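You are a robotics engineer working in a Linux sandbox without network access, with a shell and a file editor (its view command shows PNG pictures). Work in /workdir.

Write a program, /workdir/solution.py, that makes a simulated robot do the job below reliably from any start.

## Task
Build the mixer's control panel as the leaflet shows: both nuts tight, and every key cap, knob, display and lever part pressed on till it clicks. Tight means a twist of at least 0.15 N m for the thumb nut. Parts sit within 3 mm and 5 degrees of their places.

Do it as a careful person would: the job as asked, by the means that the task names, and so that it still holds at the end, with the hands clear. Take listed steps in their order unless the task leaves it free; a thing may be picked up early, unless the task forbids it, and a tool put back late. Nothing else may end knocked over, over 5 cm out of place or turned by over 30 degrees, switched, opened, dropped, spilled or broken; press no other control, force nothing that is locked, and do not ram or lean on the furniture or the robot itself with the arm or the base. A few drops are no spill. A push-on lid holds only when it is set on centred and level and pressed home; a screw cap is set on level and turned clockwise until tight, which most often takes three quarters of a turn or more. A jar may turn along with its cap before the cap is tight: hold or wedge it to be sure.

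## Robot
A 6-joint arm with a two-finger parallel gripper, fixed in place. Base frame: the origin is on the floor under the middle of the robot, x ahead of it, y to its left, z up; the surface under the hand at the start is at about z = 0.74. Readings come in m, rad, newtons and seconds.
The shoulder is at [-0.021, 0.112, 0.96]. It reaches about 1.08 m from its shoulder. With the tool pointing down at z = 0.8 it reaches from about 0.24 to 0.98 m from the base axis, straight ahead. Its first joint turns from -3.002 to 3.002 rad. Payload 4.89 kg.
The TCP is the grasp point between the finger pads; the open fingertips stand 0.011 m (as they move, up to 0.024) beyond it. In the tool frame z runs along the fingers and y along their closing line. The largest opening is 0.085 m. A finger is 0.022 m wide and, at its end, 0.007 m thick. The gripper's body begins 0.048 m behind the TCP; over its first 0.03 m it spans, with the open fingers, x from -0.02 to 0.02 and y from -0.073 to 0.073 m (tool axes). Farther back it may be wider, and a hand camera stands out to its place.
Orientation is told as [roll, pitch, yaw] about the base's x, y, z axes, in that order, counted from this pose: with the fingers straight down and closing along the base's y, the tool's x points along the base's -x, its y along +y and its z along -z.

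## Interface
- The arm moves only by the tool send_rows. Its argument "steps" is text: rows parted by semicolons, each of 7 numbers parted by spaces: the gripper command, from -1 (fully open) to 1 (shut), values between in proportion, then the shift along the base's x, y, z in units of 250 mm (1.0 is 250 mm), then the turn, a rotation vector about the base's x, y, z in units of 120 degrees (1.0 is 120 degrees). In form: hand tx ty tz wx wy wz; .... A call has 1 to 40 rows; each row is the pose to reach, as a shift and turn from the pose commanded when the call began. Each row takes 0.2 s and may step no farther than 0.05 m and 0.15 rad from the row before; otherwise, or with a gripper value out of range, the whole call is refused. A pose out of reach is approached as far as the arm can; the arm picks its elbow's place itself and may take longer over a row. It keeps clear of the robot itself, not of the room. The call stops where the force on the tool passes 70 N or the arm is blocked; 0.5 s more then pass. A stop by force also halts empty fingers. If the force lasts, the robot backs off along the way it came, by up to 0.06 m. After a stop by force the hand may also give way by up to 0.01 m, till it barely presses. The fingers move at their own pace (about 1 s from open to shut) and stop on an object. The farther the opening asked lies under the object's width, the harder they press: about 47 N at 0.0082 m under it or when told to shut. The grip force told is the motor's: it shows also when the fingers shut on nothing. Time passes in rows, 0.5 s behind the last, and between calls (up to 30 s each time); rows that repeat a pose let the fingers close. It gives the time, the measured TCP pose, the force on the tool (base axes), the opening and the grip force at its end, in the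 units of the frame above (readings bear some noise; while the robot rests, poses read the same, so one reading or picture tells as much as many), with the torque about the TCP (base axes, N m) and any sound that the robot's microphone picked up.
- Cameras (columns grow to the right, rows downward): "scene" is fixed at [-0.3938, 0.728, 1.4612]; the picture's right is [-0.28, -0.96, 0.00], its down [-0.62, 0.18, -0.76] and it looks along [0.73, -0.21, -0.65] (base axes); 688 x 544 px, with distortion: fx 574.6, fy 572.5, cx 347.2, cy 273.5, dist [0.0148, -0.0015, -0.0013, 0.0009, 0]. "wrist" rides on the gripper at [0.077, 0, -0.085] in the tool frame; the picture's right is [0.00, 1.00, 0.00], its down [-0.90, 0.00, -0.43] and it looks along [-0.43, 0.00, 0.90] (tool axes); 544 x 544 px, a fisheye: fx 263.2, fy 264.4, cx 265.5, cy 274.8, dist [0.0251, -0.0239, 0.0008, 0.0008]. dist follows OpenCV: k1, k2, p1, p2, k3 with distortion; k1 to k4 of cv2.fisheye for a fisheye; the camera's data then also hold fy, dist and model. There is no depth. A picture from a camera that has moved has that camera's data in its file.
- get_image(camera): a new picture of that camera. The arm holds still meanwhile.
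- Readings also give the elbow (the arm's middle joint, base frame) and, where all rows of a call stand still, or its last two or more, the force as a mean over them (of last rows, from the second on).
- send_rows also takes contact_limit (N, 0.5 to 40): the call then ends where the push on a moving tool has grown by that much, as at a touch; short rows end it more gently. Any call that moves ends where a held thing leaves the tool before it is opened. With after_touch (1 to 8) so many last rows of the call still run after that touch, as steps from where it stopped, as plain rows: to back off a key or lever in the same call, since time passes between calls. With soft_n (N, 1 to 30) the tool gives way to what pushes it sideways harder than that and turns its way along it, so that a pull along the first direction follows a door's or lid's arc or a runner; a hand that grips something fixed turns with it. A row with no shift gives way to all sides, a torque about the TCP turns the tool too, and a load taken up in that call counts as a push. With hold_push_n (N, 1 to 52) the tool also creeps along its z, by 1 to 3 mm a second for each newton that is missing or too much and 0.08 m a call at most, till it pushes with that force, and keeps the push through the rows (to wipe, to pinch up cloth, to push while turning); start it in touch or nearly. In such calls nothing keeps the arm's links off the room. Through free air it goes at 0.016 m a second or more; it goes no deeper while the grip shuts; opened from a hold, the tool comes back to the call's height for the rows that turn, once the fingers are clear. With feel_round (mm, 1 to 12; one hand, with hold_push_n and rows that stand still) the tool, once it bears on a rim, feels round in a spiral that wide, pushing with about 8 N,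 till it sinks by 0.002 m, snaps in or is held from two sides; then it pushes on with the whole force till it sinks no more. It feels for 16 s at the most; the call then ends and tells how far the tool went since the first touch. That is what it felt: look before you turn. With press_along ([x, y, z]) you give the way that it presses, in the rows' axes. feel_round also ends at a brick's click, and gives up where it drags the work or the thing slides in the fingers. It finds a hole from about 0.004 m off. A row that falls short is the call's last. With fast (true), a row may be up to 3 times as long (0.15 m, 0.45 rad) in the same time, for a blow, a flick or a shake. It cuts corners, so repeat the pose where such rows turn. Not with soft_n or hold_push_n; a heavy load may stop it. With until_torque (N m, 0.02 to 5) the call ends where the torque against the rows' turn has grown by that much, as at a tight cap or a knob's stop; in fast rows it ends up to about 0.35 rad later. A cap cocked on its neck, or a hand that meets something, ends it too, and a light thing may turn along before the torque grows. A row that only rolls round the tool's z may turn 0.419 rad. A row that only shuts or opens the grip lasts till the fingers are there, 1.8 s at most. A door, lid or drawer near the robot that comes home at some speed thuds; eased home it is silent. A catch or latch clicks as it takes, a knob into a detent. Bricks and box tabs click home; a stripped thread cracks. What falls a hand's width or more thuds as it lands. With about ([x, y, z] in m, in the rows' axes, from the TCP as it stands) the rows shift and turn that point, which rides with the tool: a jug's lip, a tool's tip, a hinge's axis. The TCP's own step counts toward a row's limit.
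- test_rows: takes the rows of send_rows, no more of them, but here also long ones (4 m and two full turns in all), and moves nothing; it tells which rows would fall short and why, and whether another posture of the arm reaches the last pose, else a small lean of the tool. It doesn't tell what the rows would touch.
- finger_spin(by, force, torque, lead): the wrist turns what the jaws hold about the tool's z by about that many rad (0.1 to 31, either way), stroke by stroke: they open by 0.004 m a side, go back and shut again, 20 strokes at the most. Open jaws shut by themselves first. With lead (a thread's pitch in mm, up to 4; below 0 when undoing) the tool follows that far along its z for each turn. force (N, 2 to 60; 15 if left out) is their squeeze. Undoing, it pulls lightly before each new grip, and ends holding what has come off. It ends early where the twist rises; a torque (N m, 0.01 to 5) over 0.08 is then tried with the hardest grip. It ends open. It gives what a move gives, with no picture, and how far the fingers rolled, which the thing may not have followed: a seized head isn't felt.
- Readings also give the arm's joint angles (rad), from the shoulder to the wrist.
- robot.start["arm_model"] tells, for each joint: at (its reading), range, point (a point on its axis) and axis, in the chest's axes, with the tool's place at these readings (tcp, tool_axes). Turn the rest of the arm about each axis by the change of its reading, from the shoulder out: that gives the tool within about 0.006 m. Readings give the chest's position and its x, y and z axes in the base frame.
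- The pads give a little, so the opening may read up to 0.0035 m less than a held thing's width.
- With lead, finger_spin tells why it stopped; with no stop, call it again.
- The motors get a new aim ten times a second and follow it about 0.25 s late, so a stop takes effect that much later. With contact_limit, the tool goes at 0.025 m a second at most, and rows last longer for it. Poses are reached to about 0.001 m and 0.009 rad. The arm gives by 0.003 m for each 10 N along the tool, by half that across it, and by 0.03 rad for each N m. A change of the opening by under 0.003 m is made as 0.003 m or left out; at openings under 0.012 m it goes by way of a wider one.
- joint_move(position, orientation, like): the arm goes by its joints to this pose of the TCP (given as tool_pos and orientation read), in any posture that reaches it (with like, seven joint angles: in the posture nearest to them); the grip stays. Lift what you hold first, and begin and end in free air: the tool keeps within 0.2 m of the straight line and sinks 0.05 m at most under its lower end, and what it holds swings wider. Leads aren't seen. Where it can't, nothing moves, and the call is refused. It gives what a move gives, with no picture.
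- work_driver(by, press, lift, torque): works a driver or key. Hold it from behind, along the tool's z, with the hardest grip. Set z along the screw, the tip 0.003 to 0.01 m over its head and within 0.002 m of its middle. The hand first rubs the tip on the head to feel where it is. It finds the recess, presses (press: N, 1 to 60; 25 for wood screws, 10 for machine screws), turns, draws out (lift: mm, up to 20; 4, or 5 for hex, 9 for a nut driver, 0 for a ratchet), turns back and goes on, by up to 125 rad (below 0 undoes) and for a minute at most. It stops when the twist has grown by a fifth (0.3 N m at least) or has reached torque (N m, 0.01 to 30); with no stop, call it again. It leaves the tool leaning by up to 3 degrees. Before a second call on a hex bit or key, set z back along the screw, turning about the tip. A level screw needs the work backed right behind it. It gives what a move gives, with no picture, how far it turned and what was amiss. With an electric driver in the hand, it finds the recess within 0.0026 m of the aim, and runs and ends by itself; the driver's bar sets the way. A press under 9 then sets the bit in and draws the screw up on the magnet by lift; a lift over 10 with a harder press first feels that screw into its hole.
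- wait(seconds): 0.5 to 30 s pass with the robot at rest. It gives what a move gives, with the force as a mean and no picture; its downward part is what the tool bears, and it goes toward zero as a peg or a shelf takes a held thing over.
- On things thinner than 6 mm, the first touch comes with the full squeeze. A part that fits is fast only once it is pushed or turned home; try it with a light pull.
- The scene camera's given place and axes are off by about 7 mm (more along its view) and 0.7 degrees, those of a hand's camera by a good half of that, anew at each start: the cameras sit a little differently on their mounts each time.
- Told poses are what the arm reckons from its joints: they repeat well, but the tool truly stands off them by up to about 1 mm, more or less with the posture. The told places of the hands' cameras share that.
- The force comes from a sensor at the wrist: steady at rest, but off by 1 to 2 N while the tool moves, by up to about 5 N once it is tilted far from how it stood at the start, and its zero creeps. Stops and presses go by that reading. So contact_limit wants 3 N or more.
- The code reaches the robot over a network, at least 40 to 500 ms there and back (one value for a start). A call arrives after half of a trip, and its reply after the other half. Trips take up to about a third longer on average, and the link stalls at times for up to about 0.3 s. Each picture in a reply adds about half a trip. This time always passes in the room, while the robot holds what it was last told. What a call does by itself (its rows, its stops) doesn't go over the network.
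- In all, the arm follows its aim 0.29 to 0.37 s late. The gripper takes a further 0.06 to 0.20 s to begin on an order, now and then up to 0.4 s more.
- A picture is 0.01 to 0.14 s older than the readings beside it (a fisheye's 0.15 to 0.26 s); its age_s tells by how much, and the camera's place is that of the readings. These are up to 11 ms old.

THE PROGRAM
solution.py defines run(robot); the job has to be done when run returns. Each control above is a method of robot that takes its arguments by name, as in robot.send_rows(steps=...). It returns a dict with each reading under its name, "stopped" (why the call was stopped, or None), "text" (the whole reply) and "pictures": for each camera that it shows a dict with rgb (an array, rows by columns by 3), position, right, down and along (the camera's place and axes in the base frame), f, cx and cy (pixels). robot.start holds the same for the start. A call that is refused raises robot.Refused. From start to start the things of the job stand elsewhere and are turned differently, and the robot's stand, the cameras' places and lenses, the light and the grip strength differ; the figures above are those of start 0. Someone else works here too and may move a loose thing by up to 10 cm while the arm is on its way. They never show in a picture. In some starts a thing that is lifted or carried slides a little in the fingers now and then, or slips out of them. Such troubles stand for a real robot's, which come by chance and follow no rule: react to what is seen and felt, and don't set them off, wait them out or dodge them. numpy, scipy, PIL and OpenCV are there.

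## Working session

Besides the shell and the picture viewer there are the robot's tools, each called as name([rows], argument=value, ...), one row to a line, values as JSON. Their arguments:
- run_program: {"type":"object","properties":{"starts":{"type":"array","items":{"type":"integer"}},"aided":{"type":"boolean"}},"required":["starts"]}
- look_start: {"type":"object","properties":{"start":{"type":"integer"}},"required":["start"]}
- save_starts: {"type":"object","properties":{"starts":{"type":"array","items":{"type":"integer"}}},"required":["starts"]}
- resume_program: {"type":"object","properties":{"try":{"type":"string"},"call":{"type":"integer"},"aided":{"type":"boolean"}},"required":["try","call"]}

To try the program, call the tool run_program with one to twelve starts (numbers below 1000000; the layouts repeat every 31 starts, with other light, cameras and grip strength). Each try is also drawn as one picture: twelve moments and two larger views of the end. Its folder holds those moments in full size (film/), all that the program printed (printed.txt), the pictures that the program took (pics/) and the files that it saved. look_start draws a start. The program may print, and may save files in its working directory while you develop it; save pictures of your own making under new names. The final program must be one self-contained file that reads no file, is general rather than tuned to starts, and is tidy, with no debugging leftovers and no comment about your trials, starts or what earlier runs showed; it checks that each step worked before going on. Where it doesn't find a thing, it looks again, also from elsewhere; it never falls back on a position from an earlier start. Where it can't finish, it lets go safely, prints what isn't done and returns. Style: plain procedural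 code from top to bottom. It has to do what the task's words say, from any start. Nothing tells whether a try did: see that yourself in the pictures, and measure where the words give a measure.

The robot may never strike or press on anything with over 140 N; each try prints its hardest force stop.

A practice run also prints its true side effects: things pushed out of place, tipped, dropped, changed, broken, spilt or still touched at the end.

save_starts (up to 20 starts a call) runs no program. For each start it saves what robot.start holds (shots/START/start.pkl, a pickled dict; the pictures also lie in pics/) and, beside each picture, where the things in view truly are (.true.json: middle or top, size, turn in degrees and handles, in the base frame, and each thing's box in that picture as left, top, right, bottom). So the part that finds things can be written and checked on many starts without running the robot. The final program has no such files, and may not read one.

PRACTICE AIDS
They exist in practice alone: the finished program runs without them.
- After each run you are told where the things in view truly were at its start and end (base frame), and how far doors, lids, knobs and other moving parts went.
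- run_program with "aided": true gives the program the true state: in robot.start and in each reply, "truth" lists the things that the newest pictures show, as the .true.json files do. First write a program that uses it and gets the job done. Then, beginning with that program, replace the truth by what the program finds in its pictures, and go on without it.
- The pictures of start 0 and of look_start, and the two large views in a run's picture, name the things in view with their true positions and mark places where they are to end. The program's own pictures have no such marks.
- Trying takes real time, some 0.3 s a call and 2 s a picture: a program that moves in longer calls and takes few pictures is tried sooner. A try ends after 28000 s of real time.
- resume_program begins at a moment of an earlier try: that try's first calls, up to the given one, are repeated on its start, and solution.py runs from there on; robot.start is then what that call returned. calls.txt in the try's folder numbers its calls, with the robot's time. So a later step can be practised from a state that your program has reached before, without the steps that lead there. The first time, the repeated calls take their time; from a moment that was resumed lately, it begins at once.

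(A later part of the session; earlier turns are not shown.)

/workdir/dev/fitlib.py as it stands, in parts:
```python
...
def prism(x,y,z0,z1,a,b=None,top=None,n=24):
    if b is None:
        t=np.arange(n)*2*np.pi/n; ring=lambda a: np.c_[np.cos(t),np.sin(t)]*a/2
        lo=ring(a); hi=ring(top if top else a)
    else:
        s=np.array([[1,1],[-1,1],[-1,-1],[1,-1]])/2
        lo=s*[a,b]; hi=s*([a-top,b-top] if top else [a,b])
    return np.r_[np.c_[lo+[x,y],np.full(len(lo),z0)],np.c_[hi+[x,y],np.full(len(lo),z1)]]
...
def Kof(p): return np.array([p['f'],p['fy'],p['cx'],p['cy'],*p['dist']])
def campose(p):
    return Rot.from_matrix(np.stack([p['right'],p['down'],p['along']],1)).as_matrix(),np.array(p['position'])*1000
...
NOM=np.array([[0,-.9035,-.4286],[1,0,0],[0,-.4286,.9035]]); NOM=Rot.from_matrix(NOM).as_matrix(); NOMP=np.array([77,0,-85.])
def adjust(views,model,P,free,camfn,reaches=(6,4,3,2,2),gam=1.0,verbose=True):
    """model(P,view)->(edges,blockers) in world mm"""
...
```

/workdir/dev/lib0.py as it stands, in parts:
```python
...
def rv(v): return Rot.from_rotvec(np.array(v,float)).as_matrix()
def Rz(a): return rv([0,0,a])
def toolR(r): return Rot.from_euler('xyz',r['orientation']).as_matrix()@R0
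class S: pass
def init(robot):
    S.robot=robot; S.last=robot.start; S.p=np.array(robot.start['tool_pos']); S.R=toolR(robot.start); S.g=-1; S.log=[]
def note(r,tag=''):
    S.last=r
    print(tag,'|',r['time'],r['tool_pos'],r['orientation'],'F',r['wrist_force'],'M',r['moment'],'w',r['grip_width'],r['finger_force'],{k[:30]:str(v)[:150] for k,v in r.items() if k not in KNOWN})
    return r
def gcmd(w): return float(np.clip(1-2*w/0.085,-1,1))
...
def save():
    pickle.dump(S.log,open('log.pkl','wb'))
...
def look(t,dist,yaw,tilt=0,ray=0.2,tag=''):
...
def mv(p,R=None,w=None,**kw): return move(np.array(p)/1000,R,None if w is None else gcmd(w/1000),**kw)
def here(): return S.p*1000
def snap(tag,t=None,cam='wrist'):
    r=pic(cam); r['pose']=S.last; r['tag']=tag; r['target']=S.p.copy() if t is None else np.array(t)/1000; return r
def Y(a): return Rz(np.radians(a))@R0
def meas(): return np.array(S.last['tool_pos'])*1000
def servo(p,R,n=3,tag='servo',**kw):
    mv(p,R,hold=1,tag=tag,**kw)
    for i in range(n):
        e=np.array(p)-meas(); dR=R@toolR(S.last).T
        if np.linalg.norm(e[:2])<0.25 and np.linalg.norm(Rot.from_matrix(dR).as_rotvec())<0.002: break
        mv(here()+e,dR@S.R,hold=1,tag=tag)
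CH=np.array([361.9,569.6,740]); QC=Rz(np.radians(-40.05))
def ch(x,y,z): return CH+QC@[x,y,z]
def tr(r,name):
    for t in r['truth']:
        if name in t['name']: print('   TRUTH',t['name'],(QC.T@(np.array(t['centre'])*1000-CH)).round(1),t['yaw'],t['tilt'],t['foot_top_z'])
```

resume_program(try="006_start0", call=42, aided=true)

```text
start 0: the program ran to its end; ended at 93 s after 16 calls; force stops 0; side effects: none; picture: runs/007_start0/film.png
truly, at the start (base frame, m): panel chassis middle [0.362, 0.57, 0.764], turned -40.0 degrees; face plate middle [0.269, 0.949, 0.756], turned -117.0 degrees; thumb nut middle [0.541, 0.6, 0.748], turned -76.0 degrees; thumb nut middle [0.524, 0.655, 0.748], turned -71.0 degrees; red key cap middle [0.056, 0.633, 0.747], turned 42.0 degrees; red key cap middle [0.27, 0.447, 0.747], turned 120.0 degrees; red key cap middle [0.151, 0.635, 0.747], turned 89.0 degrees; red key cap middle [0.112, 0.79, 0.747], turned 123.0 degrees; green key cap middle [0.414, 0.281, 0.747], turned -167.0 degrees; green key cap middle [0.673, 0.455, 0.747], turned 90.0 degrees; green key cap middle [0.512, 0.379, 0.747], turned 119.0 degrees; green key cap middle [0.567, 0.515, 0.747], turned 45.0 degrees; white key cap middle [0.631, 0.403, 0.747], turned 46.0 degrees; yellow key cap middle [0.457, 0.249, 0.747], turned -142.0 degrees; blue key cap middle [0.656, 0.248, 0.747], turned -125.0 degrees; audio knob middle [0.46, 0.41, 0.749], turned 94.0 degrees
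truly, at the end (base frame, m): panel chassis middle [0.362, 0.57, 0.764], turned -40.0 degrees; face plate middle [0.345, 0.631, 0.803], turned -51.0 degrees; thumb nut middle [0.541, 0.6, 0.748], turned -76.0 degrees; thumb nut middle [0.524, 0.655, 0.748], turned -71.0 degrees; red key cap middle [0.056, 0.633, 0.747], turned 42.0 degrees; red key cap middle [0.27, 0.447, 0.747], turned 120.0 degrees; red key cap middle [0.151, 0.635, 0.747], turned 89.0 degrees; red key cap middle [0.112, 0.79, 0.747], turned 123.0 degrees; green key cap middle [0.414, 0.281, 0.747], turned -167.0 degrees; green key cap middle [0.673, 0.455, 0.747], turned 90.0 degrees; green key cap middle [0.512, 0.379, 0.747], turned 119.0 degrees; green key cap middle [0.567, 0.515, 0.747], turned 45.0 degrees; white key cap middle [0.631, 0.403, 0.747], turned 46.0 degrees; yellow key cap middle [0.457, 0.249, 0.747], turned -142.0 degrees; blue key cap middle [0.656, 0.248, 0.747], turned -125.0 degrees; audio knob middle [0.46, 0.41, 0.749], turned 94.0 degrees
joint 6 at its end (1 is at the shoulder); short by 0.02 m and 0.07 rad)'}
servo move [0.471  0.4978 0.825 ] | 73.8 [0.437, 0.543, 0.8267] [-0.016, 0.0, -2.471] F [-0.4, -0.4, -3.7] M [-0.26, -0.38, 0.0] w 0.0087 46.5 {}
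servo move [0.505  0.4526 0.8234] | 74.8 [0.4381, 0.5416, 0.8265] [-0.016, -0.002, -2.471] F [-0.4, 0.1, -3.8] M [-0.35, -0.36, -0.01] w 0.0087 46.8 {'out of reach, approached as fa': 'row 1 (row 1: joint 6 at its end (1 is at the shoulder); short by 0.027 m and 0.105 rad)'}
servo move [0.538  0.4088 0.8219] | 75.8 [0.438, 0.5406, 0.8263] [-0.008, 0.0, -2.471] F [-0.1, -0.4, -3.5] M [-0.26, -0.33, -0.02] w 0.0087 46.4 {'out of reach, approached as fa': 'row 1 (row 1: joint 6 at its end (1 is at the shoulder); short by 0.026 m and 0.105 rad)'}
servo move [0.571  0.366  0.8206] | 76.9 [0.439, 0.5403, 0.8263] [-0.008, 0.0, -2.471] F [-0.1, 0.0, -3.0] M [-0.32, -0.33, 0.0] w 0.0087 47.1 {'out of reach, approached as fa': 'row 1 (row 1: joint 6 at its end (1 is at the shoulder); short by 0.026 m and 0.105 rad)'}
   TRUTH face plate [-53.1  36.9  70. ] -51.0 1 [0.793, 0.828]
lower move [0.571  0.366  0.7946] | 80.5 [0.4392, 0.5394, 0.8168] [-0.019, -0.002, -2.468] F [0.2, -0.5, -1.7] M [-0.09, -0.12, 0.02] w 0.0087 46.8 {'stopped in row 13': "the force on the tool changed by as much as was asked; the commanded pose now lies on the row's line, as far along as the tool got"}
[-31.81830002  41.59511735  46.76883743]
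   TRUTH face plate [-52.4  36.1  64. ] -51.0 1 [0.786, 0.821]
   TRUTH panel chassis [-0.2  0.4 24. ] -40.0 0 [0.74, 0.788]
 move [0.4392 0.5394 0.8168] | 82.8 [0.4389, 0.5398, 0.8166] [-0.005, -0.003, -2.468] F [0.1, -0.1, 0.2] M [0.01, 0.03, -0.01] w 0.0252 0.0 {'mean force': '[0.19, -0.2, 0.1]'}
 move [0.4392 0.5394 0.8768] | 84.1 [0.4389, 0.54, 0.8772] [-0.007, 0.0, -2.468] F [-0.5, 0.0, -0.1] M [0.0, -0.08, -0.01] w 0.0252 0.1 {}
   TRUTH face plate [-52.4  36.1  63. ] -51.0 2 [0.782, 0.823]
   TRUTH panel chassis [-0.2  0.4 24. ] -40.0 0 [0.74, 0.788]
 move [0.4392 0.5394 0.8768] | 85.4 [0.439, 0.5401, 0.8769] [-0.007, 0.0, -2.468] F [-0.4, 0.1, -0.6] M [-0.03, -0.05, -0.01] w 0.0252 0.0 {'mean force': '[-0.35, 0.13, -0.37]'}
 move [0.3859 0.5981 0.888 ] | 90.7 [0.3855, 0.599, 0.8881] [0.012, 0.002, 0.871] F [0.4, 0.0, -0.1] M [0.0, 0.05, -0.01] w 0.0252 0.0 {}
 move [0.3859 0.5981 0.888 ] | 92.1 [0.3855, 0.5989, 0.8881] [0.012, 0.0, 0.872] F [0.2, 0.0, 0.1] M [-0.01, 0.02, -0.01] w 0.0252 0.0 {'mean force': '[0.27, 0.0, 0.05]'}
```

```bash
cd /workdir; sed -n 28,40p runs/006_start0/calls.txt; cat > dev/fit2.py <<'E'
CAL={'rx': -0.71, 'ry': -1.95, 'rz': -2.65, 'tx': -1.55, 'ty': -0.41, 'tz': 2.86,'mix':.5,'mixr':.5}
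def camfn(P,v):
    Rc,c=v['cam']; Rt=Rc@NOM.T; R,t=v['tool']; pt=c-Rt@NOMP
    Rt=rv(Rot.from_matrix(R@Rt.T).as_rotvec()*P['mixr'])@Rt; pt=pt+(t-pt)*P['mix']
    return Rt@rv(np.array([P['rx'],P['ry'],P['rz']])/1000)@NOM, pt+Rt@(NOMP+[P['tx'],P['ty'],P['tz']]), v['K']
def view(r):
    p=r['pictures']['wrist']
    return dict(rgb=p['rgb'],K=Kof(p),cam=campose(p),tool=(toolR(r['pose']),np.array(r['pose']['tool_pos'])*1000),w=r['pose']['grip_width']*1000,tag=r['tag'],target=r['target']*1000,j=r['pose']['joint angles'])
def PR(P): return Rz(np.radians(P['yaw']))@rv([np.radians(P.get('roll',0)),np.radians(P.get('pitch',0)),0]), np.array([P['X'],P['Y'],P['Z']])
def place(P,E,B=None):
    R,t=PR(P)
    return [(V@R.T+t,m) for V,m in E],[V@R.T+t for V in (B if B is not None else [V for V,_ in E])]
def alongy(V): return V[:,[0,2,1]]
KEYS=[(x,y) for y in(-8,-52) for x in(-95,-67,-39,-11)]+[(41,-8),(26,-52),(56,-52)]
def plate(P,v):
    t=3; E=[(prism(0,0,0,t,280,160),'far')]
    E+=[(prism(x,y,0,t,18,18),'hole') for x,y in KEYS]
    E+=[(prism(-30,46,0,t,55,19),'hole'),(prism(96,-31,0,t,23,29),'hole')]
    E+=[(prism(x,46,0,t,15),'hole') for x in(32,66)]+[(prism(x,58,0,t,7.4),'hole') for x in(-108,108)]
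    H=[]
    for s in(1,-1):
        H+=[alongy(prism(s*130,27,-54,24,10))]+[prism(s*130,y,t,27,12) for y in(-50,20)]
    return place(P,E,H)
E
cat > dev/e4.py <<'E'
def run(robot):
    init(robot)
    mv([200,520,830])
    Q=Rz(np.radians(-117.3)); P=np.array([268.9,948.7,0]); h=P+Q@[130,15,0]
    R=Y(-117.3+90)
    mv([h[0],h[1],830],R,w=30)
    mv([h[0],h[1],771],hold=2,tag='down')
    mv(here(),w=0,hold=2,tag='shut')
    mv(here()+[0,0,70],step=0.01,hold=2,tag='lift'); r=snap('lift')
    v=view(r); P,_,_=adjust([v],plate,{**CAL,'X':267.5,'Y':948,'Z':806,'yaw':-117.3,'roll':0,'pitch':-1.2},'X Y Z yaw roll pitch'.split(),camfn,(6,4,3,2),gam=1.5)
    Rp,tp=PR(P); Rt,pt=v['tool']; Rh=Rt.T@Rp; th=Rt.T@(tp+[.3,.3,-.5]-pt)
    R=QC@Rh.T
    mv(ch(0,0,70)-R@th,R,step=0.02,rstep=0.06)
    servo(ch(0,0,55)-R@th,R)
    r=snap('above'); tr(r,'plate')
    r=mv(here()-[0,0,26],contact_limit=5,step=0.001,tag='lower'); print(meas()+R@th-CH)
    r=snap('low'); tr(r,'plate'); tr(r,'chassis')
    mv(here(),w=25,hold=3)
    mv(here()+[0,0,60])
    r=snap('rel'); tr(r,'plate'); tr(r,'chassis')
    look(ch(0,0,37)/1000,0.2,50,tag='pc')
    save()
E
cat > dev/b.sh <<'E'
cd /workdir; cat dev/lib0.py dev/fitlib.py dev/fit2.py dev/$1.py > solution.py
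E
sh dev/b.sh e4
```

```text
28 43.2 s send_rows
29 44.5 s wait
30 45.7 s send_rows
31 48.7 s send_rows
32 48.9 s get_image
33 50.7 s send_rows
34 50.9 s get_image
35 53.6 s send_rows
36 53.8 s get_image
37 56.6 s send_rows
38 56.8 s get_image
39 60.1 s send_rows
40 60.3 s get_image
```

run_program(starts=[0], aided=true)

```text
start 0: the program ran to its end; ended at 39 s after 21 calls; force stops 0; side effects: none; picture: runs/008_start0/film.png
truly, at the start (base frame, m): panel chassis middle [0.362, 0.57, 0.764], turned -40.0 degrees; face plate middle [0.269, 0.949, 0.756], turned -117.0 degrees; thumb nut middle [0.541, 0.6, 0.748], turned -76.0 degrees; thumb nut middle [0.524, 0.655, 0.748], turned -71.0 degrees; red key cap middle [0.056, 0.633, 0.747], turned 42.0 degrees; red key cap middle [0.27, 0.447, 0.747], turned 120.0 degrees; red key cap middle [0.151, 0.635, 0.747], turned 89.0 degrees; red key cap middle [0.112, 0.79, 0.747], turned 123.0 degrees; green key cap middle [0.414, 0.281, 0.747], turned -167.0 degrees; green key cap middle [0.673, 0.455, 0.747], turned 90.0 degrees; green key cap middle [0.512, 0.379, 0.747], turned 119.0 degrees; green key cap middle [0.567, 0.515, 0.747], turned 45.0 degrees; white key cap middle [0.631, 0.403, 0.747], turned 46.0 degrees; yellow key cap middle [0.457, 0.249, 0.747], turned -142.0 degrees; blue key cap middle [0.656, 0.248, 0.747], turned -125.0 degrees; audio knob middle [0.46, 0.41, 0.749], turned 94.0 degrees
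truly, at the end (base frame, m): panel chassis middle [0.362, 0.57, 0.764], turned -40.0 degrees; face plate middle [0.362, 0.57, 0.789], turned -40.0 degrees; thumb nut middle [0.541, 0.6, 0.748], turned -76.0 degrees; thumb nut middle [0.524, 0.655, 0.748], turned -71.0 degrees; red key cap middle [0.056, 0.633, 0.747], turned 42.0 degrees; red key cap middle [0.27, 0.447, 0.747], turned 120.0 degrees; red key cap middle [0.151, 0.635, 0.747], turned 89.0 degrees; red key cap middle [0.112, 0.79, 0.747], turned 123.0 degrees; green key cap middle [0.414, 0.281, 0.747], turned -167.0 degrees; green key cap middle [0.673, 0.455, 0.747], turned 90.0 degrees; green key cap middle [0.512, 0.379, 0.747], turned 119.0 degrees; green key cap middle [0.567, 0.515, 0.747], turned 45.0 degrees; white key cap middle [0.631, 0.403, 0.747], turned 46.0 degrees; yellow key cap middle [0.457, 0.249, 0.747], turned -142.0 degrees; blue key cap middle [0.656, 0.248, 0.747], turned -125.0 degrees; audio knob middle [0.46, 0.41, 0.749], turned 94.0 degrees
mean force': '[0.26, 0.43, 0.27]'}
lift move [0.2226 0.8263 0.841 ] | 11.1 [0.2224, 0.8261, 0.8408] [-0.004, 0.0, -0.473] F [-0.7, 0.0, -3.5] M [-0.44, 0.06, -0.01] w 0.0087 47.1 {'mean force': '[-0.34, 0.13, -3.36]'}
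mad [0.14] all 0.138
{'X': 266.65, 'Y': 948.26, 'Z': 807.12, 'yaw': -116.59, 'roll': -0.15, 'pitch': -1.21}
 move [0.4711 0.4973 0.8415] | 17.3 [0.4709, 0.4977, 0.8417] [0.012, -0.002, 0.864] F [-0.6, 0.2, -4.0] M [-0.29, -0.45, 0.0] w 0.0092 47.1 {}
servo move [0.4711 0.4973 0.8265] | 18.6 [0.4714, 0.4974, 0.8271] [0.014, -0.002, 0.864] F [0.4, 0.4, -3.7] M [-0.3, -0.33, 0.0] w 0.0092 47.4 {}
servo move [0.4708 0.4971 0.8259] | 19.8 [0.4707, 0.4968, 0.8259] [0.019, -0.005, 0.864] F [0.0, -0.4, -3.7] M [-0.2, -0.38, 0.01] w 0.0092 47.0 {}
servo move [0.4712 0.4976 0.8264] | 21.1 [0.4711, 0.4976, 0.8264] [0.019, -0.004, 0.864] F [0.2, -0.2, -3.7] M [-0.23, -0.35, 0.0] w 0.0092 46.8 {}
servo move [0.4712 0.4972 0.8265] | 22.3 [0.4712, 0.4976, 0.8264] [0.019, -0.004, 0.864] F [0.0, -0.3, -3.5] M [-0.21, -0.38, 0.0] w 0.0092 47.9 {}
   TRUTH face plate [-0.3 -1.  70. ] -39.0 0 [0.793, 0.827]
lower move [0.4712 0.4972 0.8005] | 28.8 [0.4717, 0.4976, 0.8043] [0.023, 0.0, 0.86] F [0.1, 0.1, -2.5] M [-0.13, -0.29, 0.0] w 0.0092 47.0 {'stopped in row 27': "the force on the tool changed by as much as was asked; the commanded pose now lies on the row's line, as far along as the tool got"}
[ 0.5979392   0.33901373 32.81860247]
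   TRUTH face plate [-0.2  0.4 49. ] -40.0 0 [0.773, 0.805]
   TRUTH panel chassis [-0.2  0.4 24. ] -40.0 0 [0.74, 0.788]
 move [0.4717 0.4976 0.8043] | 31.2 [0.4708, 0.4977, 0.8045] [0.023, 0.0, 0.862] F [0.0, 0.0, 0.0] M [0.01, 0.01, -0.01] w 0.0255 0.2 {'mean force': '[0.07, -0.01, -0.24]'}
 move [0.4717 0.4976 0.8643] | 32.4 [0.4708, 0.4975, 0.8644] [0.014, -0.001, 0.862] F [0.1, -0.1, 0.0] M [0.01, 0.03, -0.01] w 0.0255 0.0 {}
   TRUTH face plate [-0.2  0.4 49. ] -40.0 0 [0.773, 0.805]
   TRUTH panel chassis [-0.2  0.4 24. ] -40.0 0 [0.74, 0.788]
 move [0.4717 0.4976 0.8643] | 33.8 [0.4709, 0.4976, 0.8641] [0.014, -0.001, 0.862] F [0.2, 0.0, 0.1] M [0.0, 0.05, -0.01] w 0.0255 0.1 {'mean force': '[0.28, 0.05, 0.12]'}
 move [0.3859 0.5981 0.888 ] | 36.1 [0.3862, 0.5973, 0.8877] [-0.007, 0.001, 0.869] F [0.4, -0.3, -0.2] M [0.04, 0.06, 0.0] w 0.0255 0.0 {}
 move [0.3859 0.5981 0.888 ] | 38.4 [0.3852, 0.5976, 0.8878] [-0.009, 0.001, 0.869] F [0.5, -0.1, 0.1] M [0.01, 0.07, -0.01] w 0.0255 0.0 {'mean force': '[0.16, -0.34, 0.02]'}
```

```bash
cd /workdir; cat >> dev/lib0.py <<'E'
def sync(r,tag=''):
    note(r,tag); S.p=np.array(r['tool_pos']); S.R=toolR(r); return r
def pick(x,y,z,yaw,w):
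    mv([*here()[:2],max(here()[2],850)]); mv([x,y,850],Y(yaw),w=w); servo([x,y,z+22],Y(yaw),n=1); mv(here()-[0,0,22],hold=1)
    mv(here(),w=0,hold=1,tag='shut'); a=meas(); snap('held0'); mv(here()+[0,0,860-z],tag='lift'); snap('held1'); return a-[x,y,0]
E
cat > dev/e5.py <<'E'
def run(robot):
    init(robot); S.g=gcmd(.025)
    pick(540.5,599.8,770,50,38)
    t=ch(108,58,0)
    mv([t[0],t[1],860]); servo([t[0],t[1],822],Y(50))
    r=snap('above'); tr(r,'nut')
    r=mv(here()-[0,0,20],contact_limit=4,step=0.001,tag='lower')
    r=snap('low'); tr(r,'nut')
    for i in range(5):
        r=sync(robot.finger_spin(by=12,force=15,torque=0.25,lead=1.0),'spin'); print(r['text'].split('chest axes')[1][50:]); S.g=gcmd(r['grip_width'])
        r=snap('low'); tr(r,'nut')
    save()
E
sh dev/b.sh e5
```

```text
(no output)
```

resume_program(try="008_start0", call=20, aided=true)

```text
start 0: the program ran to its end; ended at 255 s after 27 calls; force stops 0; side effects: none; picture: runs/009_start0/film.png
truly, at the start (base frame, m): panel chassis middle [0.362, 0.57, 0.764], turned -40.0 degrees; face plate middle [0.269, 0.949, 0.756], turned -117.0 degrees; thumb nut middle [0.541, 0.6, 0.748], turned -76.0 degrees; thumb nut middle [0.524, 0.655, 0.748], turned -71.0 degrees; red key cap middle [0.056, 0.633, 0.747], turned 42.0 degrees; red key cap middle [0.27, 0.447, 0.747], turned 120.0 degrees; red key cap middle [0.151, 0.635, 0.747], turned 89.0 degrees; red key cap middle [0.112, 0.79, 0.747], turned 123.0 degrees; green key cap middle [0.414, 0.281, 0.747], turned -167.0 degrees; green key cap middle [0.673, 0.455, 0.747], turned 90.0 degrees; green key cap middle [0.512, 0.379, 0.747], turned 119.0 degrees; green key cap middle [0.567, 0.515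, 0.747], turned 45.0 degrees; white key cap middle [0.631, 0.403, 0.747], turned 46.0 degrees; yellow key cap middle [0.457, 0.249, 0.747], turned -142.0 degrees; blue key cap middle [0.656, 0.248, 0.747], turned -125.0 degrees; audio knob middle [0.46, 0.41, 0.749], turned 94.0 degrees
truly, at the end (base frame, m): panel chassis middle [0.362, 0.57, 0.764], turned -40.0 degrees; face plate middle [0.362, 0.57, 0.789], turned -40.0 degrees; thumb nut middle [0.482, 0.545, 0.784], turned 108.0 degrees; thumb nut middle [0.524, 0.655, 0.748], turned -71.0 degrees; red key cap middle [0.056, 0.633, 0.747], turned 42.0 degrees; red key cap middle [0.27, 0.447, 0.747], turned 120.0 degrees; red key cap middle [0.151, 0.635, 0.747], turned 89.0 degrees; red key cap middle [0.112, 0.79, 0.747], turned 123.0 degrees; green key cap middle [0.414, 0.281, 0.747], turned -167.0 degrees; green key cap middle [0.673, 0.455, 0.747], turned 90.0 degrees; green key cap middle [0.512, 0.379, 0.747], turned 119.0 degrees; green key cap middle [0.567, 0.515, 0.747], turned 45.0 degrees; white key cap middle [0.631, 0.403, 0.747], turned 46.0 degrees; yellow key cap middle [0.457, 0.249, 0.747], turned -142.0 degrees; blue key cap middle [0.656, 0.248, 0.747], turned -125.0 degrees; audio knob middle [0.46, 0.41, 0.749], turned 94.0 degrees
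878] F [-0.2, -0.3, 0.8] M [0.05, -0.01, 0.0] w 0.0213 46.9 {}
   TRUTH thumb nut [107.1  59.2  61. ] -75.0 0 [0.792, 0.809]
   TRUTH thumb nut [ 69.1 169.7   8. ] -71.0 0 [0.74, 0.756]
lower move [0.4819 0.5443 0.8017] | 59.6 [0.4822, 0.5446, 0.817] [0.0, 0.002, 0.878] F [0.2, 0.0, -0.1] M [-0.04, 0.05, 0.01] w 0.0213 47.1 {'stopped in row 10': "the force on the tool changed by as much as was asked; the commanded pose now lies on the row's line, as far along as the tool got"}
   TRUTH thumb nut [107.9  59.9  55. ] -75.0 0 [0.787, 0.803]
   TRUTH thumb nut [ 69.1 169.7   8. ] -71.0 0 [0.74, 0.756]
spin | 101.7 [0.4821, 0.5445, 0.8157] [0.003, -0.003, -1.698] F [0.4, 0.0, -0.1] M [0.0, 0.06, -0.01] w 0.0319 0.1 {'mean force': '[0.3, 0.04, 0.18]', 'fingers rolled': '12.008', 'strokes': '5'}
0]]
fingers rolled: 12.008
strokes: 5
   TRUTH thumb nut [107.8  58.4  49. ] -30.0 0 [0.781, 0.797]
   TRUTH thumb nut [ 69.1 169.7   8. ] -71.0 0 [0.74, 0.756]
spin | 153.3 [0.4826, 0.5441, 0.8133] [-0.014, -0.012, -1.126] F [0.3, -0.1, 0.1] M [0.02, 0.06, 0.0] w 0.0308 0.0 {'mean force': '[0.18, -0.15, 0.25]', 'fingers rolled': '12.008', 'strokes': '5'}
0]]
fingers rolled: 12.008
strokes: 5
   TRUTH thumb nut [107.8  58.4  47. ] 3.0 0 [0.779, 0.795]
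   TRUTH thumb nut [ 69.1 169.7   8. ] -71.0 0 [0.74, 0.756]
spin | 205.8 [0.482, 0.545, 0.8127] [-0.016, -0.005, -0.559] F [0.5, -0.3, -0.2] M [0.03, 0.07, 0.0] w 0.0308 0.1 {'mean force': '[0.81, -0.26, -0.12]', 'fingers rolled': '12.008', 'strokes': '5'}
0]]
fingers rolled: 12.008
strokes: 5
   TRUTH thumb nut [107.8  58.4  45. ] 36.0 0 [0.777, 0.793]
   TRUTH thumb nut [ 69.1 169.7   8. ] -71.0 0 [0.74, 0.756]
spin | 241.5 [0.4822, 0.545, 0.8118] [-0.014, 0.007, 0.801] F [0.1, -0.2, 0.0] M [0.02, 0.02, 0.0] w 0.0311 0.1 {'mean force': '[0.0, 0.01, 0.07]', 'fingers rolled': '4.555', 'strokes': '4'}
0]]
fingers rolled: 4.555
strokes: 4
stopped: the twist at the wrist rose to the torque asked for
   TRUTH thumb nut [107.8  58.4  44. ] 112.0 0 [0.776, 0.792]
   TRUTH thumb nut [ 69.1 169.7   8. ] -71.0 0 [0.74, 0.756]
spin | 254.5 [0.4824, 0.5451, 0.812] [-0.011, 0.007, 0.708] F [0.2, -0.6, 0.6] M [0.08, 0.02, 0.01] w 0.0308 0.0 {'mean force': '[0.06, -0.4, 0.47]', 'fingers rolled': '0.017', 'strokes': '2'}
0]]
fingers rolled: 0.017
strokes: 2
stopped: the twist at the wrist rose to the torque asked for
   TRUTH thumb nut [107.8  58.4  44. ] 108.0 0 [0.776, 0.792]
   TRUTH thumb nut [ 69.1 169.7   8. ] -71.0 0 [0.74, 0.756]
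```

```bash
cd /workdir; tail -4 runs/009_start0/calls.txt; cat > dev/e6.py <<'E'
def rel(): return (QC.T@(meas()-CH)).round(2)
def run(robot):
    init(robot); S.g=gcmd(.031)
    pick(150.9,635.3,768,89.46,36)
    t=ch(-95,-8,0)
    mv([t[0],t[1],860],Y(49.95)); servo([t[0],t[1],815],Y(49.95))
    r=snap('above'); tr(r,'red')
    h=here()
    out=[]
    for dx,dy in [(x,0) for x in (-3,-2.25,-1.5,-.75,0,.75,1.5,2.25,3)]+[(0,y) for y in (-3,-2.25,-1.5,-.75,.75,1.5,2.25,3)]:
        mv(h+QC@[dx,dy,0],Y(49.95),hold=1); a=rel()
        r=mv(here()-[0,0,12],contact_limit=3,step=0.0007,tag='lower'); out.append((dx,dy,a,rel(),r['wrist_force']))
        mv([*here()[:2],h[2]])
    for o in out: print(*o)
    save()
E
sh dev/b.sh e6
```

```text
44 241.5 s finger_spin
45 241.7 s get_image
46 254.5 s finger_spin
47 254.7 s get_image
```

resume_program(try="009_start0", call=46, aided=true)

```text
start 0: the program ran to its end; ended at 367 s after 66 calls; force stops 0; side effects: wj key red2 is still touched; picture: runs/010_start0/film.png
truly, at the start (base frame, m): panel chassis middle [0.362, 0.57, 0.764], turned -40.0 degrees; face plate middle [0.269, 0.949, 0.756], turned -117.0 degrees; thumb nut middle [0.541, 0.6, 0.748], turned -76.0 degrees; thumb nut middle [0.524, 0.655, 0.748], turned -71.0 degrees; red key cap middle [0.056, 0.633, 0.747], turned 42.0 degrees; red key cap middle [0.27, 0.447, 0.747], turned 120.0 degrees; red key cap middle [0.151, 0.635, 0.747], turned 89.0 degrees; red key cap middle [0.112, 0.79, 0.747], turned 123.0 degrees; green key cap middle [0.414, 0.281, 0.747], turned -167.0 degrees; green key cap middle [0.673, 0.455, 0.747], turned 90.0 degrees; green key cap middle [0.512, 0.379, 0.747], turned 119.0 degrees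; green key cap middle [0.567, 0.515, 0.747], turned 45.0 degrees; white key cap middle [0.631, 0.403, 0.747], turned 46.0 degrees; yellow key cap middle [0.457, 0.249, 0.747], turned -142.0 degrees; blue key cap middle [0.656, 0.248, 0.747], turned -125.0 degrees; audio knob middle [0.46, 0.41, 0.749], turned 94.0 degrees
truly, at the end (base frame, m): panel chassis middle [0.362, 0.57, 0.764], turned -40.0 degrees; face plate middle [0.362, 0.57, 0.789], turned -40.0 degrees; thumb nut middle [0.482, 0.545, 0.784], turned 108.0 degrees; thumb nut middle [0.524, 0.655, 0.748], turned -71.0 degrees; red key cap middle [0.056, 0.633, 0.747], turned 42.0 degrees; red key cap middle [0.27, 0.447, 0.747], turned 120.0 degrees; red key cap middle [0.286, 0.627, 0.795], turned 50.0 degrees; red key cap middle [0.112, 0.79, 0.747], turned 123.0 degrees; green key cap middle [0.414, 0.281, 0.747], turned -167.0 degrees; green key cap middle [0.673, 0.455, 0.747], turned 90.0 degrees; green key cap middle [0.512, 0.379, 0.747], turned 119.0 degrees; green key cap middle [0.567, 0.515, 0.747], turned 45.0 degrees; white key cap middle [0.631, 0.403, 0.747], turned 46.0 degrees; yellow key cap middle [0.457, 0.249, 0.747], turned -142.0 degrees; blue key cap middle [0.656, 0.248, 0.747], turned -125.0 degrees; audio knob middle [0.46, 0.41, 0.749], turned 94.0 degrees
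 line, as far along as the tool got"}
 move [0.285  0.6269 0.8153] | 356.3 [0.2851, 0.6271, 0.8152] [-0.001, 0.0, 0.869] F [0.2, 0.1, -0.3] M [0.0, 0.03, -0.02] w 0.0199 47.6 {}
 move [0.2858 0.6269 0.8153] | 357.5 [0.2859, 0.6267, 0.8154] [-0.002, 0.0, 0.878] F [0.0, 0.5, -0.3] M [-0.08, 0.01, 0.0] w 0.0199 47.2 {}
lower move [0.2858 0.6269 0.8033] | 360.4 [0.2859, 0.6266, 0.8106] [-0.002, 0.0, 0.878] F [0.5, 0.3, 0.3] M [-0.02, 0.08, 0.0] w 0.0199 47.6 {'stopped in row 11': "the force on the tool changed by as much as was asked; the commanded pose now lies on the row's line, as far along as the tool got"}
 move [0.2859 0.6266 0.8153] | 361.4 [0.2859, 0.6266, 0.8153] [-0.002, 0.0, 0.878] F [0.1, 0.1, -0.4] M [-0.01, 0.01, -0.01] w 0.0199 46.4 {}
 move [0.2863 0.6275 0.8153] | 362.7 [0.2863, 0.6275, 0.8151] [-0.002, 0.0, 0.869] F [-0.1, 0.1, -0.3] M [0.0, -0.02, -0.01] w 0.0199 47.4 {}
lower move [0.2863 0.6275 0.8033] | 365.5 [0.2864, 0.6274, 0.8107] [-0.002, 0.0, 0.869] F [0.3, -0.2, 0.7] M [0.05, 0.03, 0.0] w 0.0199 46.6 {'stopped in row 11': "the force on the tool changed by as much as was asked; the commanded pose now lies on the row's line, as far along as the tool got"}
 move [0.2864 0.6274 0.8153] | 366.6 [0.2863, 0.6272, 0.8147] [-0.002, 0.0, 0.869] F [0.2, -0.5, -0.2] M [0.09, 0.02, -0.01] w 0.0199 46.5 {}
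-3 0 [-98.39  -7.59  74.9 ] [-98.17  -7.54  70.7 ] [0.7, 0.4, 1.1]
-2.25 0 [-97.34  -6.97  74.7 ] [-97.28  -7.05  70.8 ] [0.6, 0.4, 0.4]
-1.5 0 [-97.29  -7.19  74.7 ] [-96.92  -7.79  70.6 ] [1.1, 0.2, 0.7]
-0.75 0 [-95.72  -7.04  75.7 ] [-95.44  -7.07  69.5 ] [0.9, 0.1, 0.0]
0 0 [-95.49  -6.85  74.9 ] [-95.29  -7.08  69.3 ] [0.7, -0.2, -0.4]
0.75 0 [-94.86  -7.75  75.5 ] [-94.66  -7.98  66.1 ] [0.4, 0.1, 1.1]
1.5 0 [-93.9   -7.34  75.4 ] [-94.18  -7.32  69.6 ] [-0.1, 0.8, 0.0]
2.25 0 [-92.49  -6.68  76.  ] [-92.42  -6.62  70.8 ] [0.3, 0.2, 0.2]
3 0 [-91.77  -7.38  74.9 ] [-91.72  -7.6   70.7 ] [0.4, -0.1, 0.4]
0 -3 [-95.15 -10.35  74.6 ] [-95.88 -10.58  70.8 ] [0.2, 0.4, 0.1]
0 -2.25 [-94.9  -9.1  74.6] [-94.89  -8.96  70.8 ] [0.5, -0.1, -0.2]
0 -1.5 [-95.17  -8.93  74.6 ] [-94.9  -9.1  70.6] [0.6, -0.3, 0.3]
0 -0.75 [-95.32  -8.14  74.9 ] [-95.25  -7.44  69.5 ] [0.3, 0.0, 0.2]
0 0.75 [-95.3  -8.   75.6] [-95.07  -7.81  65.9 ] [0.7, -0.1, 0.9]
0 1.5 [-95.94  -5.53  75.1 ] [-95.74  -5.62  70.7 ] [0.9, 0.0, 0.5]
0 2.25 [-94.92  -5.19  75.4 ] [-94.85  -5.27  70.6 ] [0.5, 0.3, 0.3]
0 3 [-95.13  -4.32  75.1 ] [-94.99  -4.34  70.7 ] [0.3, -0.2, 0.7]
```

```bash
cd /workdir; sed -n 46,64p runs/010_start0/calls.txt | tr '\n' ';'; cat >> dev/lib0.py <<'E'
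def rel(): return (QC.T@(meas()-CH)).round(2)
def still(n,tag='still',**kw):
    r=S.robot.send_rows(steps='; '.join(['%f 0 0 0 0 0 0'%S.g]*n),**kw); sync(r,tag); print('    rel',rel()); return r
E
cat > dev/e7.py <<'E'
def run(robot):
    init(robot); S.g=1
    servo(ch(-95+1.5,-8+1.2,73),Y(49.95),n=2)
    r=mv(here()-[0,0,12],contact_limit=3,step=0.0007,tag='lower'); print(rel())
    r=still(5,hold_push_n=10,feel_round=3); print(r['text'].split('chest axes')[1][50:])
    for f in (15,20,25,30,35,40,45):
        r=still(8,hold_push_n=f); print(r['text'].split('chest axes')[1][50:])
    mv(here(),w=30,hold=2); r=snap('x'); tr(r,'red')
    save()
E
sh dev/b.sh e7
```

```text
46 254.5 s finger_spin;47 255.6 s send_rows;48 258.9 s send_rows;49 261.2 s send_rows;50 262.4 s send_rows;51 263.6 s send_rows;52 265.5 s send_rows;53 265.7 s get_image;54 267.2 s send_rows;55 267.4 s get_image;56 269.4 s send_rows;57 270.9 s send_rows;58 272.1 s send_rows;59 273.3 s send_rows;60 274.6 s send_rows;61 274.8 s get_image;62 276.1 s send_rows;63 279.0 s send_rows;64 280.1 s send_rows;
```

resume_program(try="010_start0", call=60, aided=true)

```text
start 0: the program ran to its end; ended at 305 s after 14 calls; force stops 0; side effects: none; picture: runs/011_start0/film.png
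truly, at the start (base frame, m): panel chassis middle [0.362, 0.57, 0.764], turned -40.0 degrees; face plate middle [0.269, 0.949, 0.756], turned -117.0 degrees; thumb nut middle [0.541, 0.6, 0.748], turned -76.0 degrees; thumb nut middle [0.524, 0.655, 0.748], turned -71.0 degrees; red key cap middle [0.056, 0.633, 0.747], turned 42.0 degrees; red key cap middle [0.27, 0.447, 0.747], turned 120.0 degrees; red key cap middle [0.151, 0.635, 0.747], turned 89.0 degrees; red key cap middle [0.112, 0.79, 0.747], turned 123.0 degrees; green key cap middle [0.414, 0.281, 0.747], turned -167.0 degrees; green key cap middle [0.673, 0.455, 0.747], turned 90.0 degrees; green key cap middle [0.512, 0.379, 0.747], turned 119.0 degrees; green key cap middle [0.567, 0.515, 0.747], turned 45.0 degrees; white key cap middle [0.631, 0.403, 0.747], turned 46.0 degrees; yellow key cap middle [0.457, 0.249, 0.747], turned -142.0 degrees; blue key cap middle [0.656, 0.248, 0.747], turned -125.0 degrees; audio knob middle [0.46, 0.41, 0.749], turned 94.0 degrees
truly, at the end (base frame, m): panel chassis middle [0.362, 0.57, 0.764], turned -40.0 degrees; face plate middle [0.362, 0.57, 0.789], turned -40.0 degrees; thumb nut middle [0.482, 0.545, 0.784], turned 108.0 degrees; thumb nut middle [0.524, 0.655, 0.748], turned -71.0 degrees; red key cap middle [0.056, 0.633, 0.747], turned 42.0 degrees; red key cap middle [0.27, 0.447, 0.747], turned 120.0 degrees; red key cap middle [0.284, 0.625, 0.785], turned 51.0 degrees; red key cap middle [0.112, 0.79, 0.747], turned 123.0 degrees; green key cap middle [0.414, 0.281, 0.747], turned -167.0 degrees; green key cap middle [0.673, 0.455, 0.747], turned 90.0 degrees; green key cap middle [0.512, 0.379, 0.747], turned 119.0 degrees; green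 key cap middle [0.567, 0.515, 0.747], turned 45.0 degrees; yellow key cap middle [0.457, 0.249, 0.747], turned -142.0 degrees; blue key cap middle [0.656, 0.248, 0.747], turned -125.0 degrees; audio knob middle [0.46, 0.41, 0.749], turned 94.0 degrees; audio knob middle [0.143, 0.754, 0.749], turned 149.0 degrees
as asked; the commanded pose now lies on the row's line, as far along as the tool got"}
[-93.86  -6.14  70.1 ]
still | 285.1 [0.2848, 0.625, 0.8048] [0.004, 0.007, 0.878] F [-0.1, -0.5, 0.9] M [0.02, 0.03, 0.05] w 0.0199 47.1 {'mean force': '[-2.85, -1.41, 7.15]', 'the tool went since the first ': '[-0.0013, -0.0001, -0.0053]', 'heard': 'snap', 'stopped in row 5': 'it sank and bears again, or is held from two sides; the commanded pose is now the measured one'}
    rel [-94.67  -7.2   64.8 ]
0]]
heard: snap
stopped in row 5: it sank and bears again, or is held from two sides; the commanded pose is now the measured one
still | 287.6 [0.2848, 0.625, 0.8048] [0.003, 0.005, 0.88] F [-1.5, -3.7, 13.6] M [-0.04, 0.12, 0.08] w 0.0199 46.7 {'mean force': '[-1.45, -3.69, 13.75]'}
    rel [-94.67  -7.2   64.8 ]
2, -0.0004, 1.0]]
still | 290.0 [0.2848, 0.625, 0.8047] [0.004, 0.005, 0.878] F [-2.5, -5.2, 20.5] M [-0.12, 0.15, 0.08] w 0.0199 47.0 {'mean force': '[-2.26, -5.08, 19.53]'}
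    rel [-94.67  -7.2   64.7 ]
3, -0.0005, 1.0]]
still | 292.4 [0.2848, 0.625, 0.8047] [0.004, 0.005, 0.879] F [-2.8, -6.3, 24.9] M [-0.14, 0.21, 0.08] w 0.0199 46.9 {'mean force': '[-2.84, -6.25, 24.56]'}
    rel [-94.67  -7.2   64.7 ]
3, -0.0006, 1.0]]
still | 294.9 [0.2849, 0.625, 0.8046] [0.005, 0.005, 0.879] F [-3.3, -7.8, 29.2] M [-0.12, 0.27, 0.1] w 0.0199 46.8 {'mean force': '[-3.44, -7.66, 29.35]'}
    rel [-94.59  -7.14  64.6 ]
4, -0.0008, 1.0]]
still | 297.3 [0.2849, 0.6251, 0.8045] [0.004, 0.005, 0.879] F [-4.8, -9.1, 35.6] M [-0.2, 0.21, 0.11] w 0.0199 46.3 {'mean force': '[-4.27, -9.05, 34.54]'}
    rel [-94.65  -7.06  64.5 ]
4, -0.0009, 1.0]]
still | 299.7 [0.2849, 0.6251, 0.8043] [0.002, 0.007, 0.88] F [-4.4, -9.4, 40.0] M [-0.31, 0.33, 0.11] w 0.0199 47.2 {'mean force': '[-4.86, -9.65, 39.43]'}
    rel [-94.65  -7.06  64.3 ]
, -0.001, 1.0]]
still | 302.1 [0.2847, 0.6251, 0.8038] [0.004, 0.005, 0.879] F [-5.8, -10.9, 44.5] M [-0.35, 0.26, 0.09] w 0.0199 46.9 {'mean force': '[-5.62, -10.9, 44.54]'}
    rel [-94.81  -7.19  63.8 ]
6, -0.0012, 1.0]]
 move [0.2847 0.6251 0.8038] | 304.8 [0.2846, 0.6251, 0.8038] [0.002, 0.004, 0.881] F [0.4, -0.2, 0.9] M [0.03, 0.06, 0.01] w 0.0305 0.0 {'mean force': '[0.53, -0.12, 0.59]'}
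   TRUTH red key cap [-275.  -148.3    7. ] 42.0 0 [0.74, 0.755]
   TRUTH red key cap [   8.5 -153.     7. ] 120.0 0 [0.74, 0.755]
   TRUTH red key cap [-95.3  -7.7  45. ] 51.0 0 [0.777, 0.792]
   TRUTH red key cap [-333.1    7.9    7. ] 123.0 0 [0.74, 0.755]
```

```bash
cd /workdir; tail -2 runs/011_start0/calls.txt; cat >> dev/lib0.py <<'E'
def brief(r): print('   ',rel(),r['wrist_force'],r.get('mean force'),r.get('heard'),[v for k,v in r.items() if 'first' in k],r['stopped'])
def insert(x,y,z,yaw,name):
    t=ch(x,y,0)
    mv([*here()[:2],max(here()[2],740+z+25)]);mv([t[0],t[1],here()[2]],Y(yaw)); servo([t[0],t[1],740+z],Y(yaw),n=2); snap('above'+name)
    r=mv(here()-[0,0,22],contact_limit=3,step=0.001,tag='lower'); brief(r)
    r=still(5,hold_push_n=10,feel_round=3); brief(r)
    for f in (15,25,35,45):
        if r.get('heard'): break
        r=still(8,hold_push_n=f); brief(r)
    mv(here(),w=S.last['grip_width']*1000+9,hold=2); mv(here()+[0,0,50]); snap('after'+name)
E
cat > dev/e8.py <<'E'
def run(robot):
    init(robot); S.g=gcmd(.03)
    pick(142.7,753.6,769,75,34); insert(32,46,80,49.95,'knob')
    pick(498.5,297.6,767,-17,46); insert(-30,46,76,-40.05,'disp')
    look(np.array([.700,.512,.75]),0.125,30,tag='stem')
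    look(np.array([.6945,.488,.75]),0.13,78,tilt=45,ray=0.5,tag='stem')
    look(ch(96,-31,45)/1000,0.125,50,tag='peg')
    look(ch(96,-31,45)/1000,0.14,50,tilt=30,ray=.3,tag='peg')
    look(ch(96,-31,45)/1000,0.14,-40,tilt=30,ray=.3,tag='peg')
    mv(here()+[0,0,60])
    save()
E
sh dev/b.sh e8
```

```text
73 304.8 s send_rows
74 305.0 s get_image
```

resume_program(try="011_start0", call=73)

```text
start 0: the program ran to its end; ended at 433 s after 68 calls; force stops 0; side effects: none; picture: runs/012_start0/film.png
truly, at the start (base frame, m): panel chassis middle [0.362, 0.57, 0.764], turned -40.0 degrees; face plate middle [0.269, 0.949, 0.756], turned -117.0 degrees; thumb nut middle [0.541, 0.6, 0.748], turned -76.0 degrees; thumb nut middle [0.524, 0.655, 0.748], turned -71.0 degrees; red key cap middle [0.056, 0.633, 0.747], turned 42.0 degrees; red key cap middle [0.27, 0.447, 0.747], turned 120.0 degrees; red key cap middle [0.151, 0.635, 0.747], turned 89.0 degrees; red key cap middle [0.112, 0.79, 0.747], turned 123.0 degrees; green key cap middle [0.414, 0.281, 0.747], turned -167.0 degrees; green key cap middle [0.673, 0.455, 0.747], turned 90.0 degrees; green key cap middle [0.512, 0.379, 0.747], turned 119.0 degrees; green key cap middle [0.567, 0.515, 0.747], turned 45.0 degrees; white key cap middle [0.631, 0.403, 0.747], turned 46.0 degrees; yellow key cap middle [0.457, 0.249, 0.747], turned -142.0 degrees; blue key cap middle [0.656, 0.248, 0.747], turned -125.0 degrees; audio knob middle [0.46, 0.41, 0.749], turned 94.0 degrees
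truly, at the end (base frame, m): panel chassis middle [0.361, 0.568, 0.764], turned -40.0 degrees; face plate middle [0.362, 0.567, 0.789], turned -40.0 degrees; thumb nut middle [0.481, 0.542, 0.784], turned 108.0 degrees; thumb nut middle [0.524, 0.655, 0.748], turned -71.0 degrees; red key cap middle [0.056, 0.633, 0.747], turned 42.0 degrees; red key cap middle [0.27, 0.447, 0.747], turned 120.0 degrees; red key cap middle [0.284, 0.623, 0.785], turned 50.0 degrees; red key cap middle [0.112, 0.79, 0.747], turned 123.0 degrees; green key cap middle [0.414, 0.281, 0.747], turned -167.0 degrees; green key cap middle [0.673, 0.455, 0.747], turned 90.0 degrees; green key cap middle [0.512, 0.379, 0.747], turned 119.0 degrees; green key cap middle [0.567, 0.515, 0.747], turned 45.0 degrees; white key cap middle [0.631, 0.403, 0.747], turned 46.0 degrees; yellow key cap middle [0.457, 0.249, 0.747], turned -142.0 degrees; blue key cap middle [0.656, 0.248, 0.747], turned -125.0 degrees; audio knob middle [0.46, 0.41, 0.749], turned 94.0 degrees
 | 403.1 [0.3679, 0.6215, 0.8341] [-0.031, 0.007, -0.702] F [0.3, 0.2, -0.2] M [-0.02, 0.06, 0.0] w 0.0409 0.1 {'mean force': '[0.36, -0.07, -0.14]'}
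 move [0.7452 0.5381 0.84  ] | 406.8 [0.7435, 0.5384, 0.8225] [-0.014, 0.0, 0.528] F [0.5, -0.1, -0.3] M [0.02, 0.07, 0.0] w 0.0409 0.1 {}
 move [0.7452 0.5381 0.7875] | 409.3 [0.7444, 0.5377, 0.7706] [-0.012, 0.0, 0.527] F [-0.1, 0.1, 0.9] M [-0.02, 0.05, 0.01] w 0.0409 0.3 {'mean force': '[-0.39, -0.23, 1.51]'}
 move [0.7452 0.5381 0.84  ] | 410.9 [0.7449, 0.5378, 0.8225] [-0.014, 0.0, 0.525] F [0.0, -0.3, -0.1] M [0.04, 0.01, -0.01] w 0.0409 0.1 {}
 move [0.6924 0.478  0.84  ] | 413.6 [0.6915, 0.4769, 0.8229] [-0.016, -0.784, 1.363] F [-1.8, 0.5, -1.6] M [0.14, -0.22, -0.2] w 0.0409 0.0 {}
 move [0.6924 0.478  0.7809] | 415.2 [0.692, 0.4775, 0.7635] [-0.014, -0.785, 1.36] F [-1.6, 1.0, 0.4] M [0.16, -0.14, -0.15] w 0.0409 0.4 {'mean force': '[-1.72, 0.42, -0.4]'}
 move [0.6924 0.478  0.84  ] | 416.8 [0.6919, 0.4773, 0.8224] [-0.014, -0.784, 1.361] F [-1.5, 0.5, -2.0] M [0.18, -0.22, -0.16] w 0.0409 0.0 {}
 move [0.449  0.5241 0.84  ] | 419.0 [0.4485, 0.5231, 0.8225] [-0.012, 0.002, 0.873] F [0.8, 0.2, 0.0] M [-0.01, 0.13, 0.01] w 0.0409 0.1 {}
 move [0.449  0.5241 0.8225] | 420.4 [0.4473, 0.5238, 0.8054] [-0.011, 0.005, 0.871] F [-2.4, 2.6, 2.2] M [-0.06, -0.04, 0.01] w 0.0409 0.1 {'mean force': '[-2.09, 2.61, 2.56]'}
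 move [0.449  0.5241 0.84  ] | 421.8 [0.4483, 0.5235, 0.8227] [-0.011, 0.004, 0.871] F [-0.2, -0.3, -0.2] M [0.05, -0.01, 0.0] w 0.0409 0.1 {}
 move [0.4196 0.4891 0.845 ] | 423.4 [0.419, 0.4882, 0.8277] [-0.012, -0.522, 0.874] F [-1.0, 0.4, 0.2] M [-0.04, -0.12, -0.07] w 0.0409 0.1 {}
 move [0.4196 0.4891 0.845 ] | 424.9 [0.4189, 0.4884, 0.8273] [-0.012, -0.522, 0.874] F [-0.9, 0.1, -0.1] M [0.02, -0.12, -0.05] w 0.0409 0.1 {'mean force': '[-0.95, 0.24, 0.05]'}
 move [0.4196 0.4891 0.845 ] | 426.3 [0.4189, 0.4884, 0.8273] [-0.012, -0.522, 0.874] F [-1.0, 0.3, 0.1] M [-0.02, -0.13, -0.07] w 0.0409 0.0 {'mean force': '[-0.98, 0.24, 0.04]'}
 move [0.4204 0.4799 0.845 ] | 429.6 [0.4195, 0.4791, 0.828] [-0.011, -0.525, -0.694] F [0.9, -0.2, 1.7] M [0.1, 0.21, -0.01] w 0.0409 0.1 {}
 move [0.4204 0.4799 0.845 ] | 431.0 [0.4196, 0.4792, 0.8282] [-0.011, -0.525, -0.693] F [0.8, -0.2, 1.6] M [0.1, 0.2, -0.01] w 0.0409 0.1 {'mean force': '[0.78, -0.04, 1.64]'}
 move [0.4204 0.4799 0.905 ] | 432.6 [0.4194, 0.4789, 0.8874] [-0.011, -0.524, -0.693] F [0.8, 0.1, 1.6] M [0.06, 0.18, -0.04] w 0.0409 0.1 {}
```

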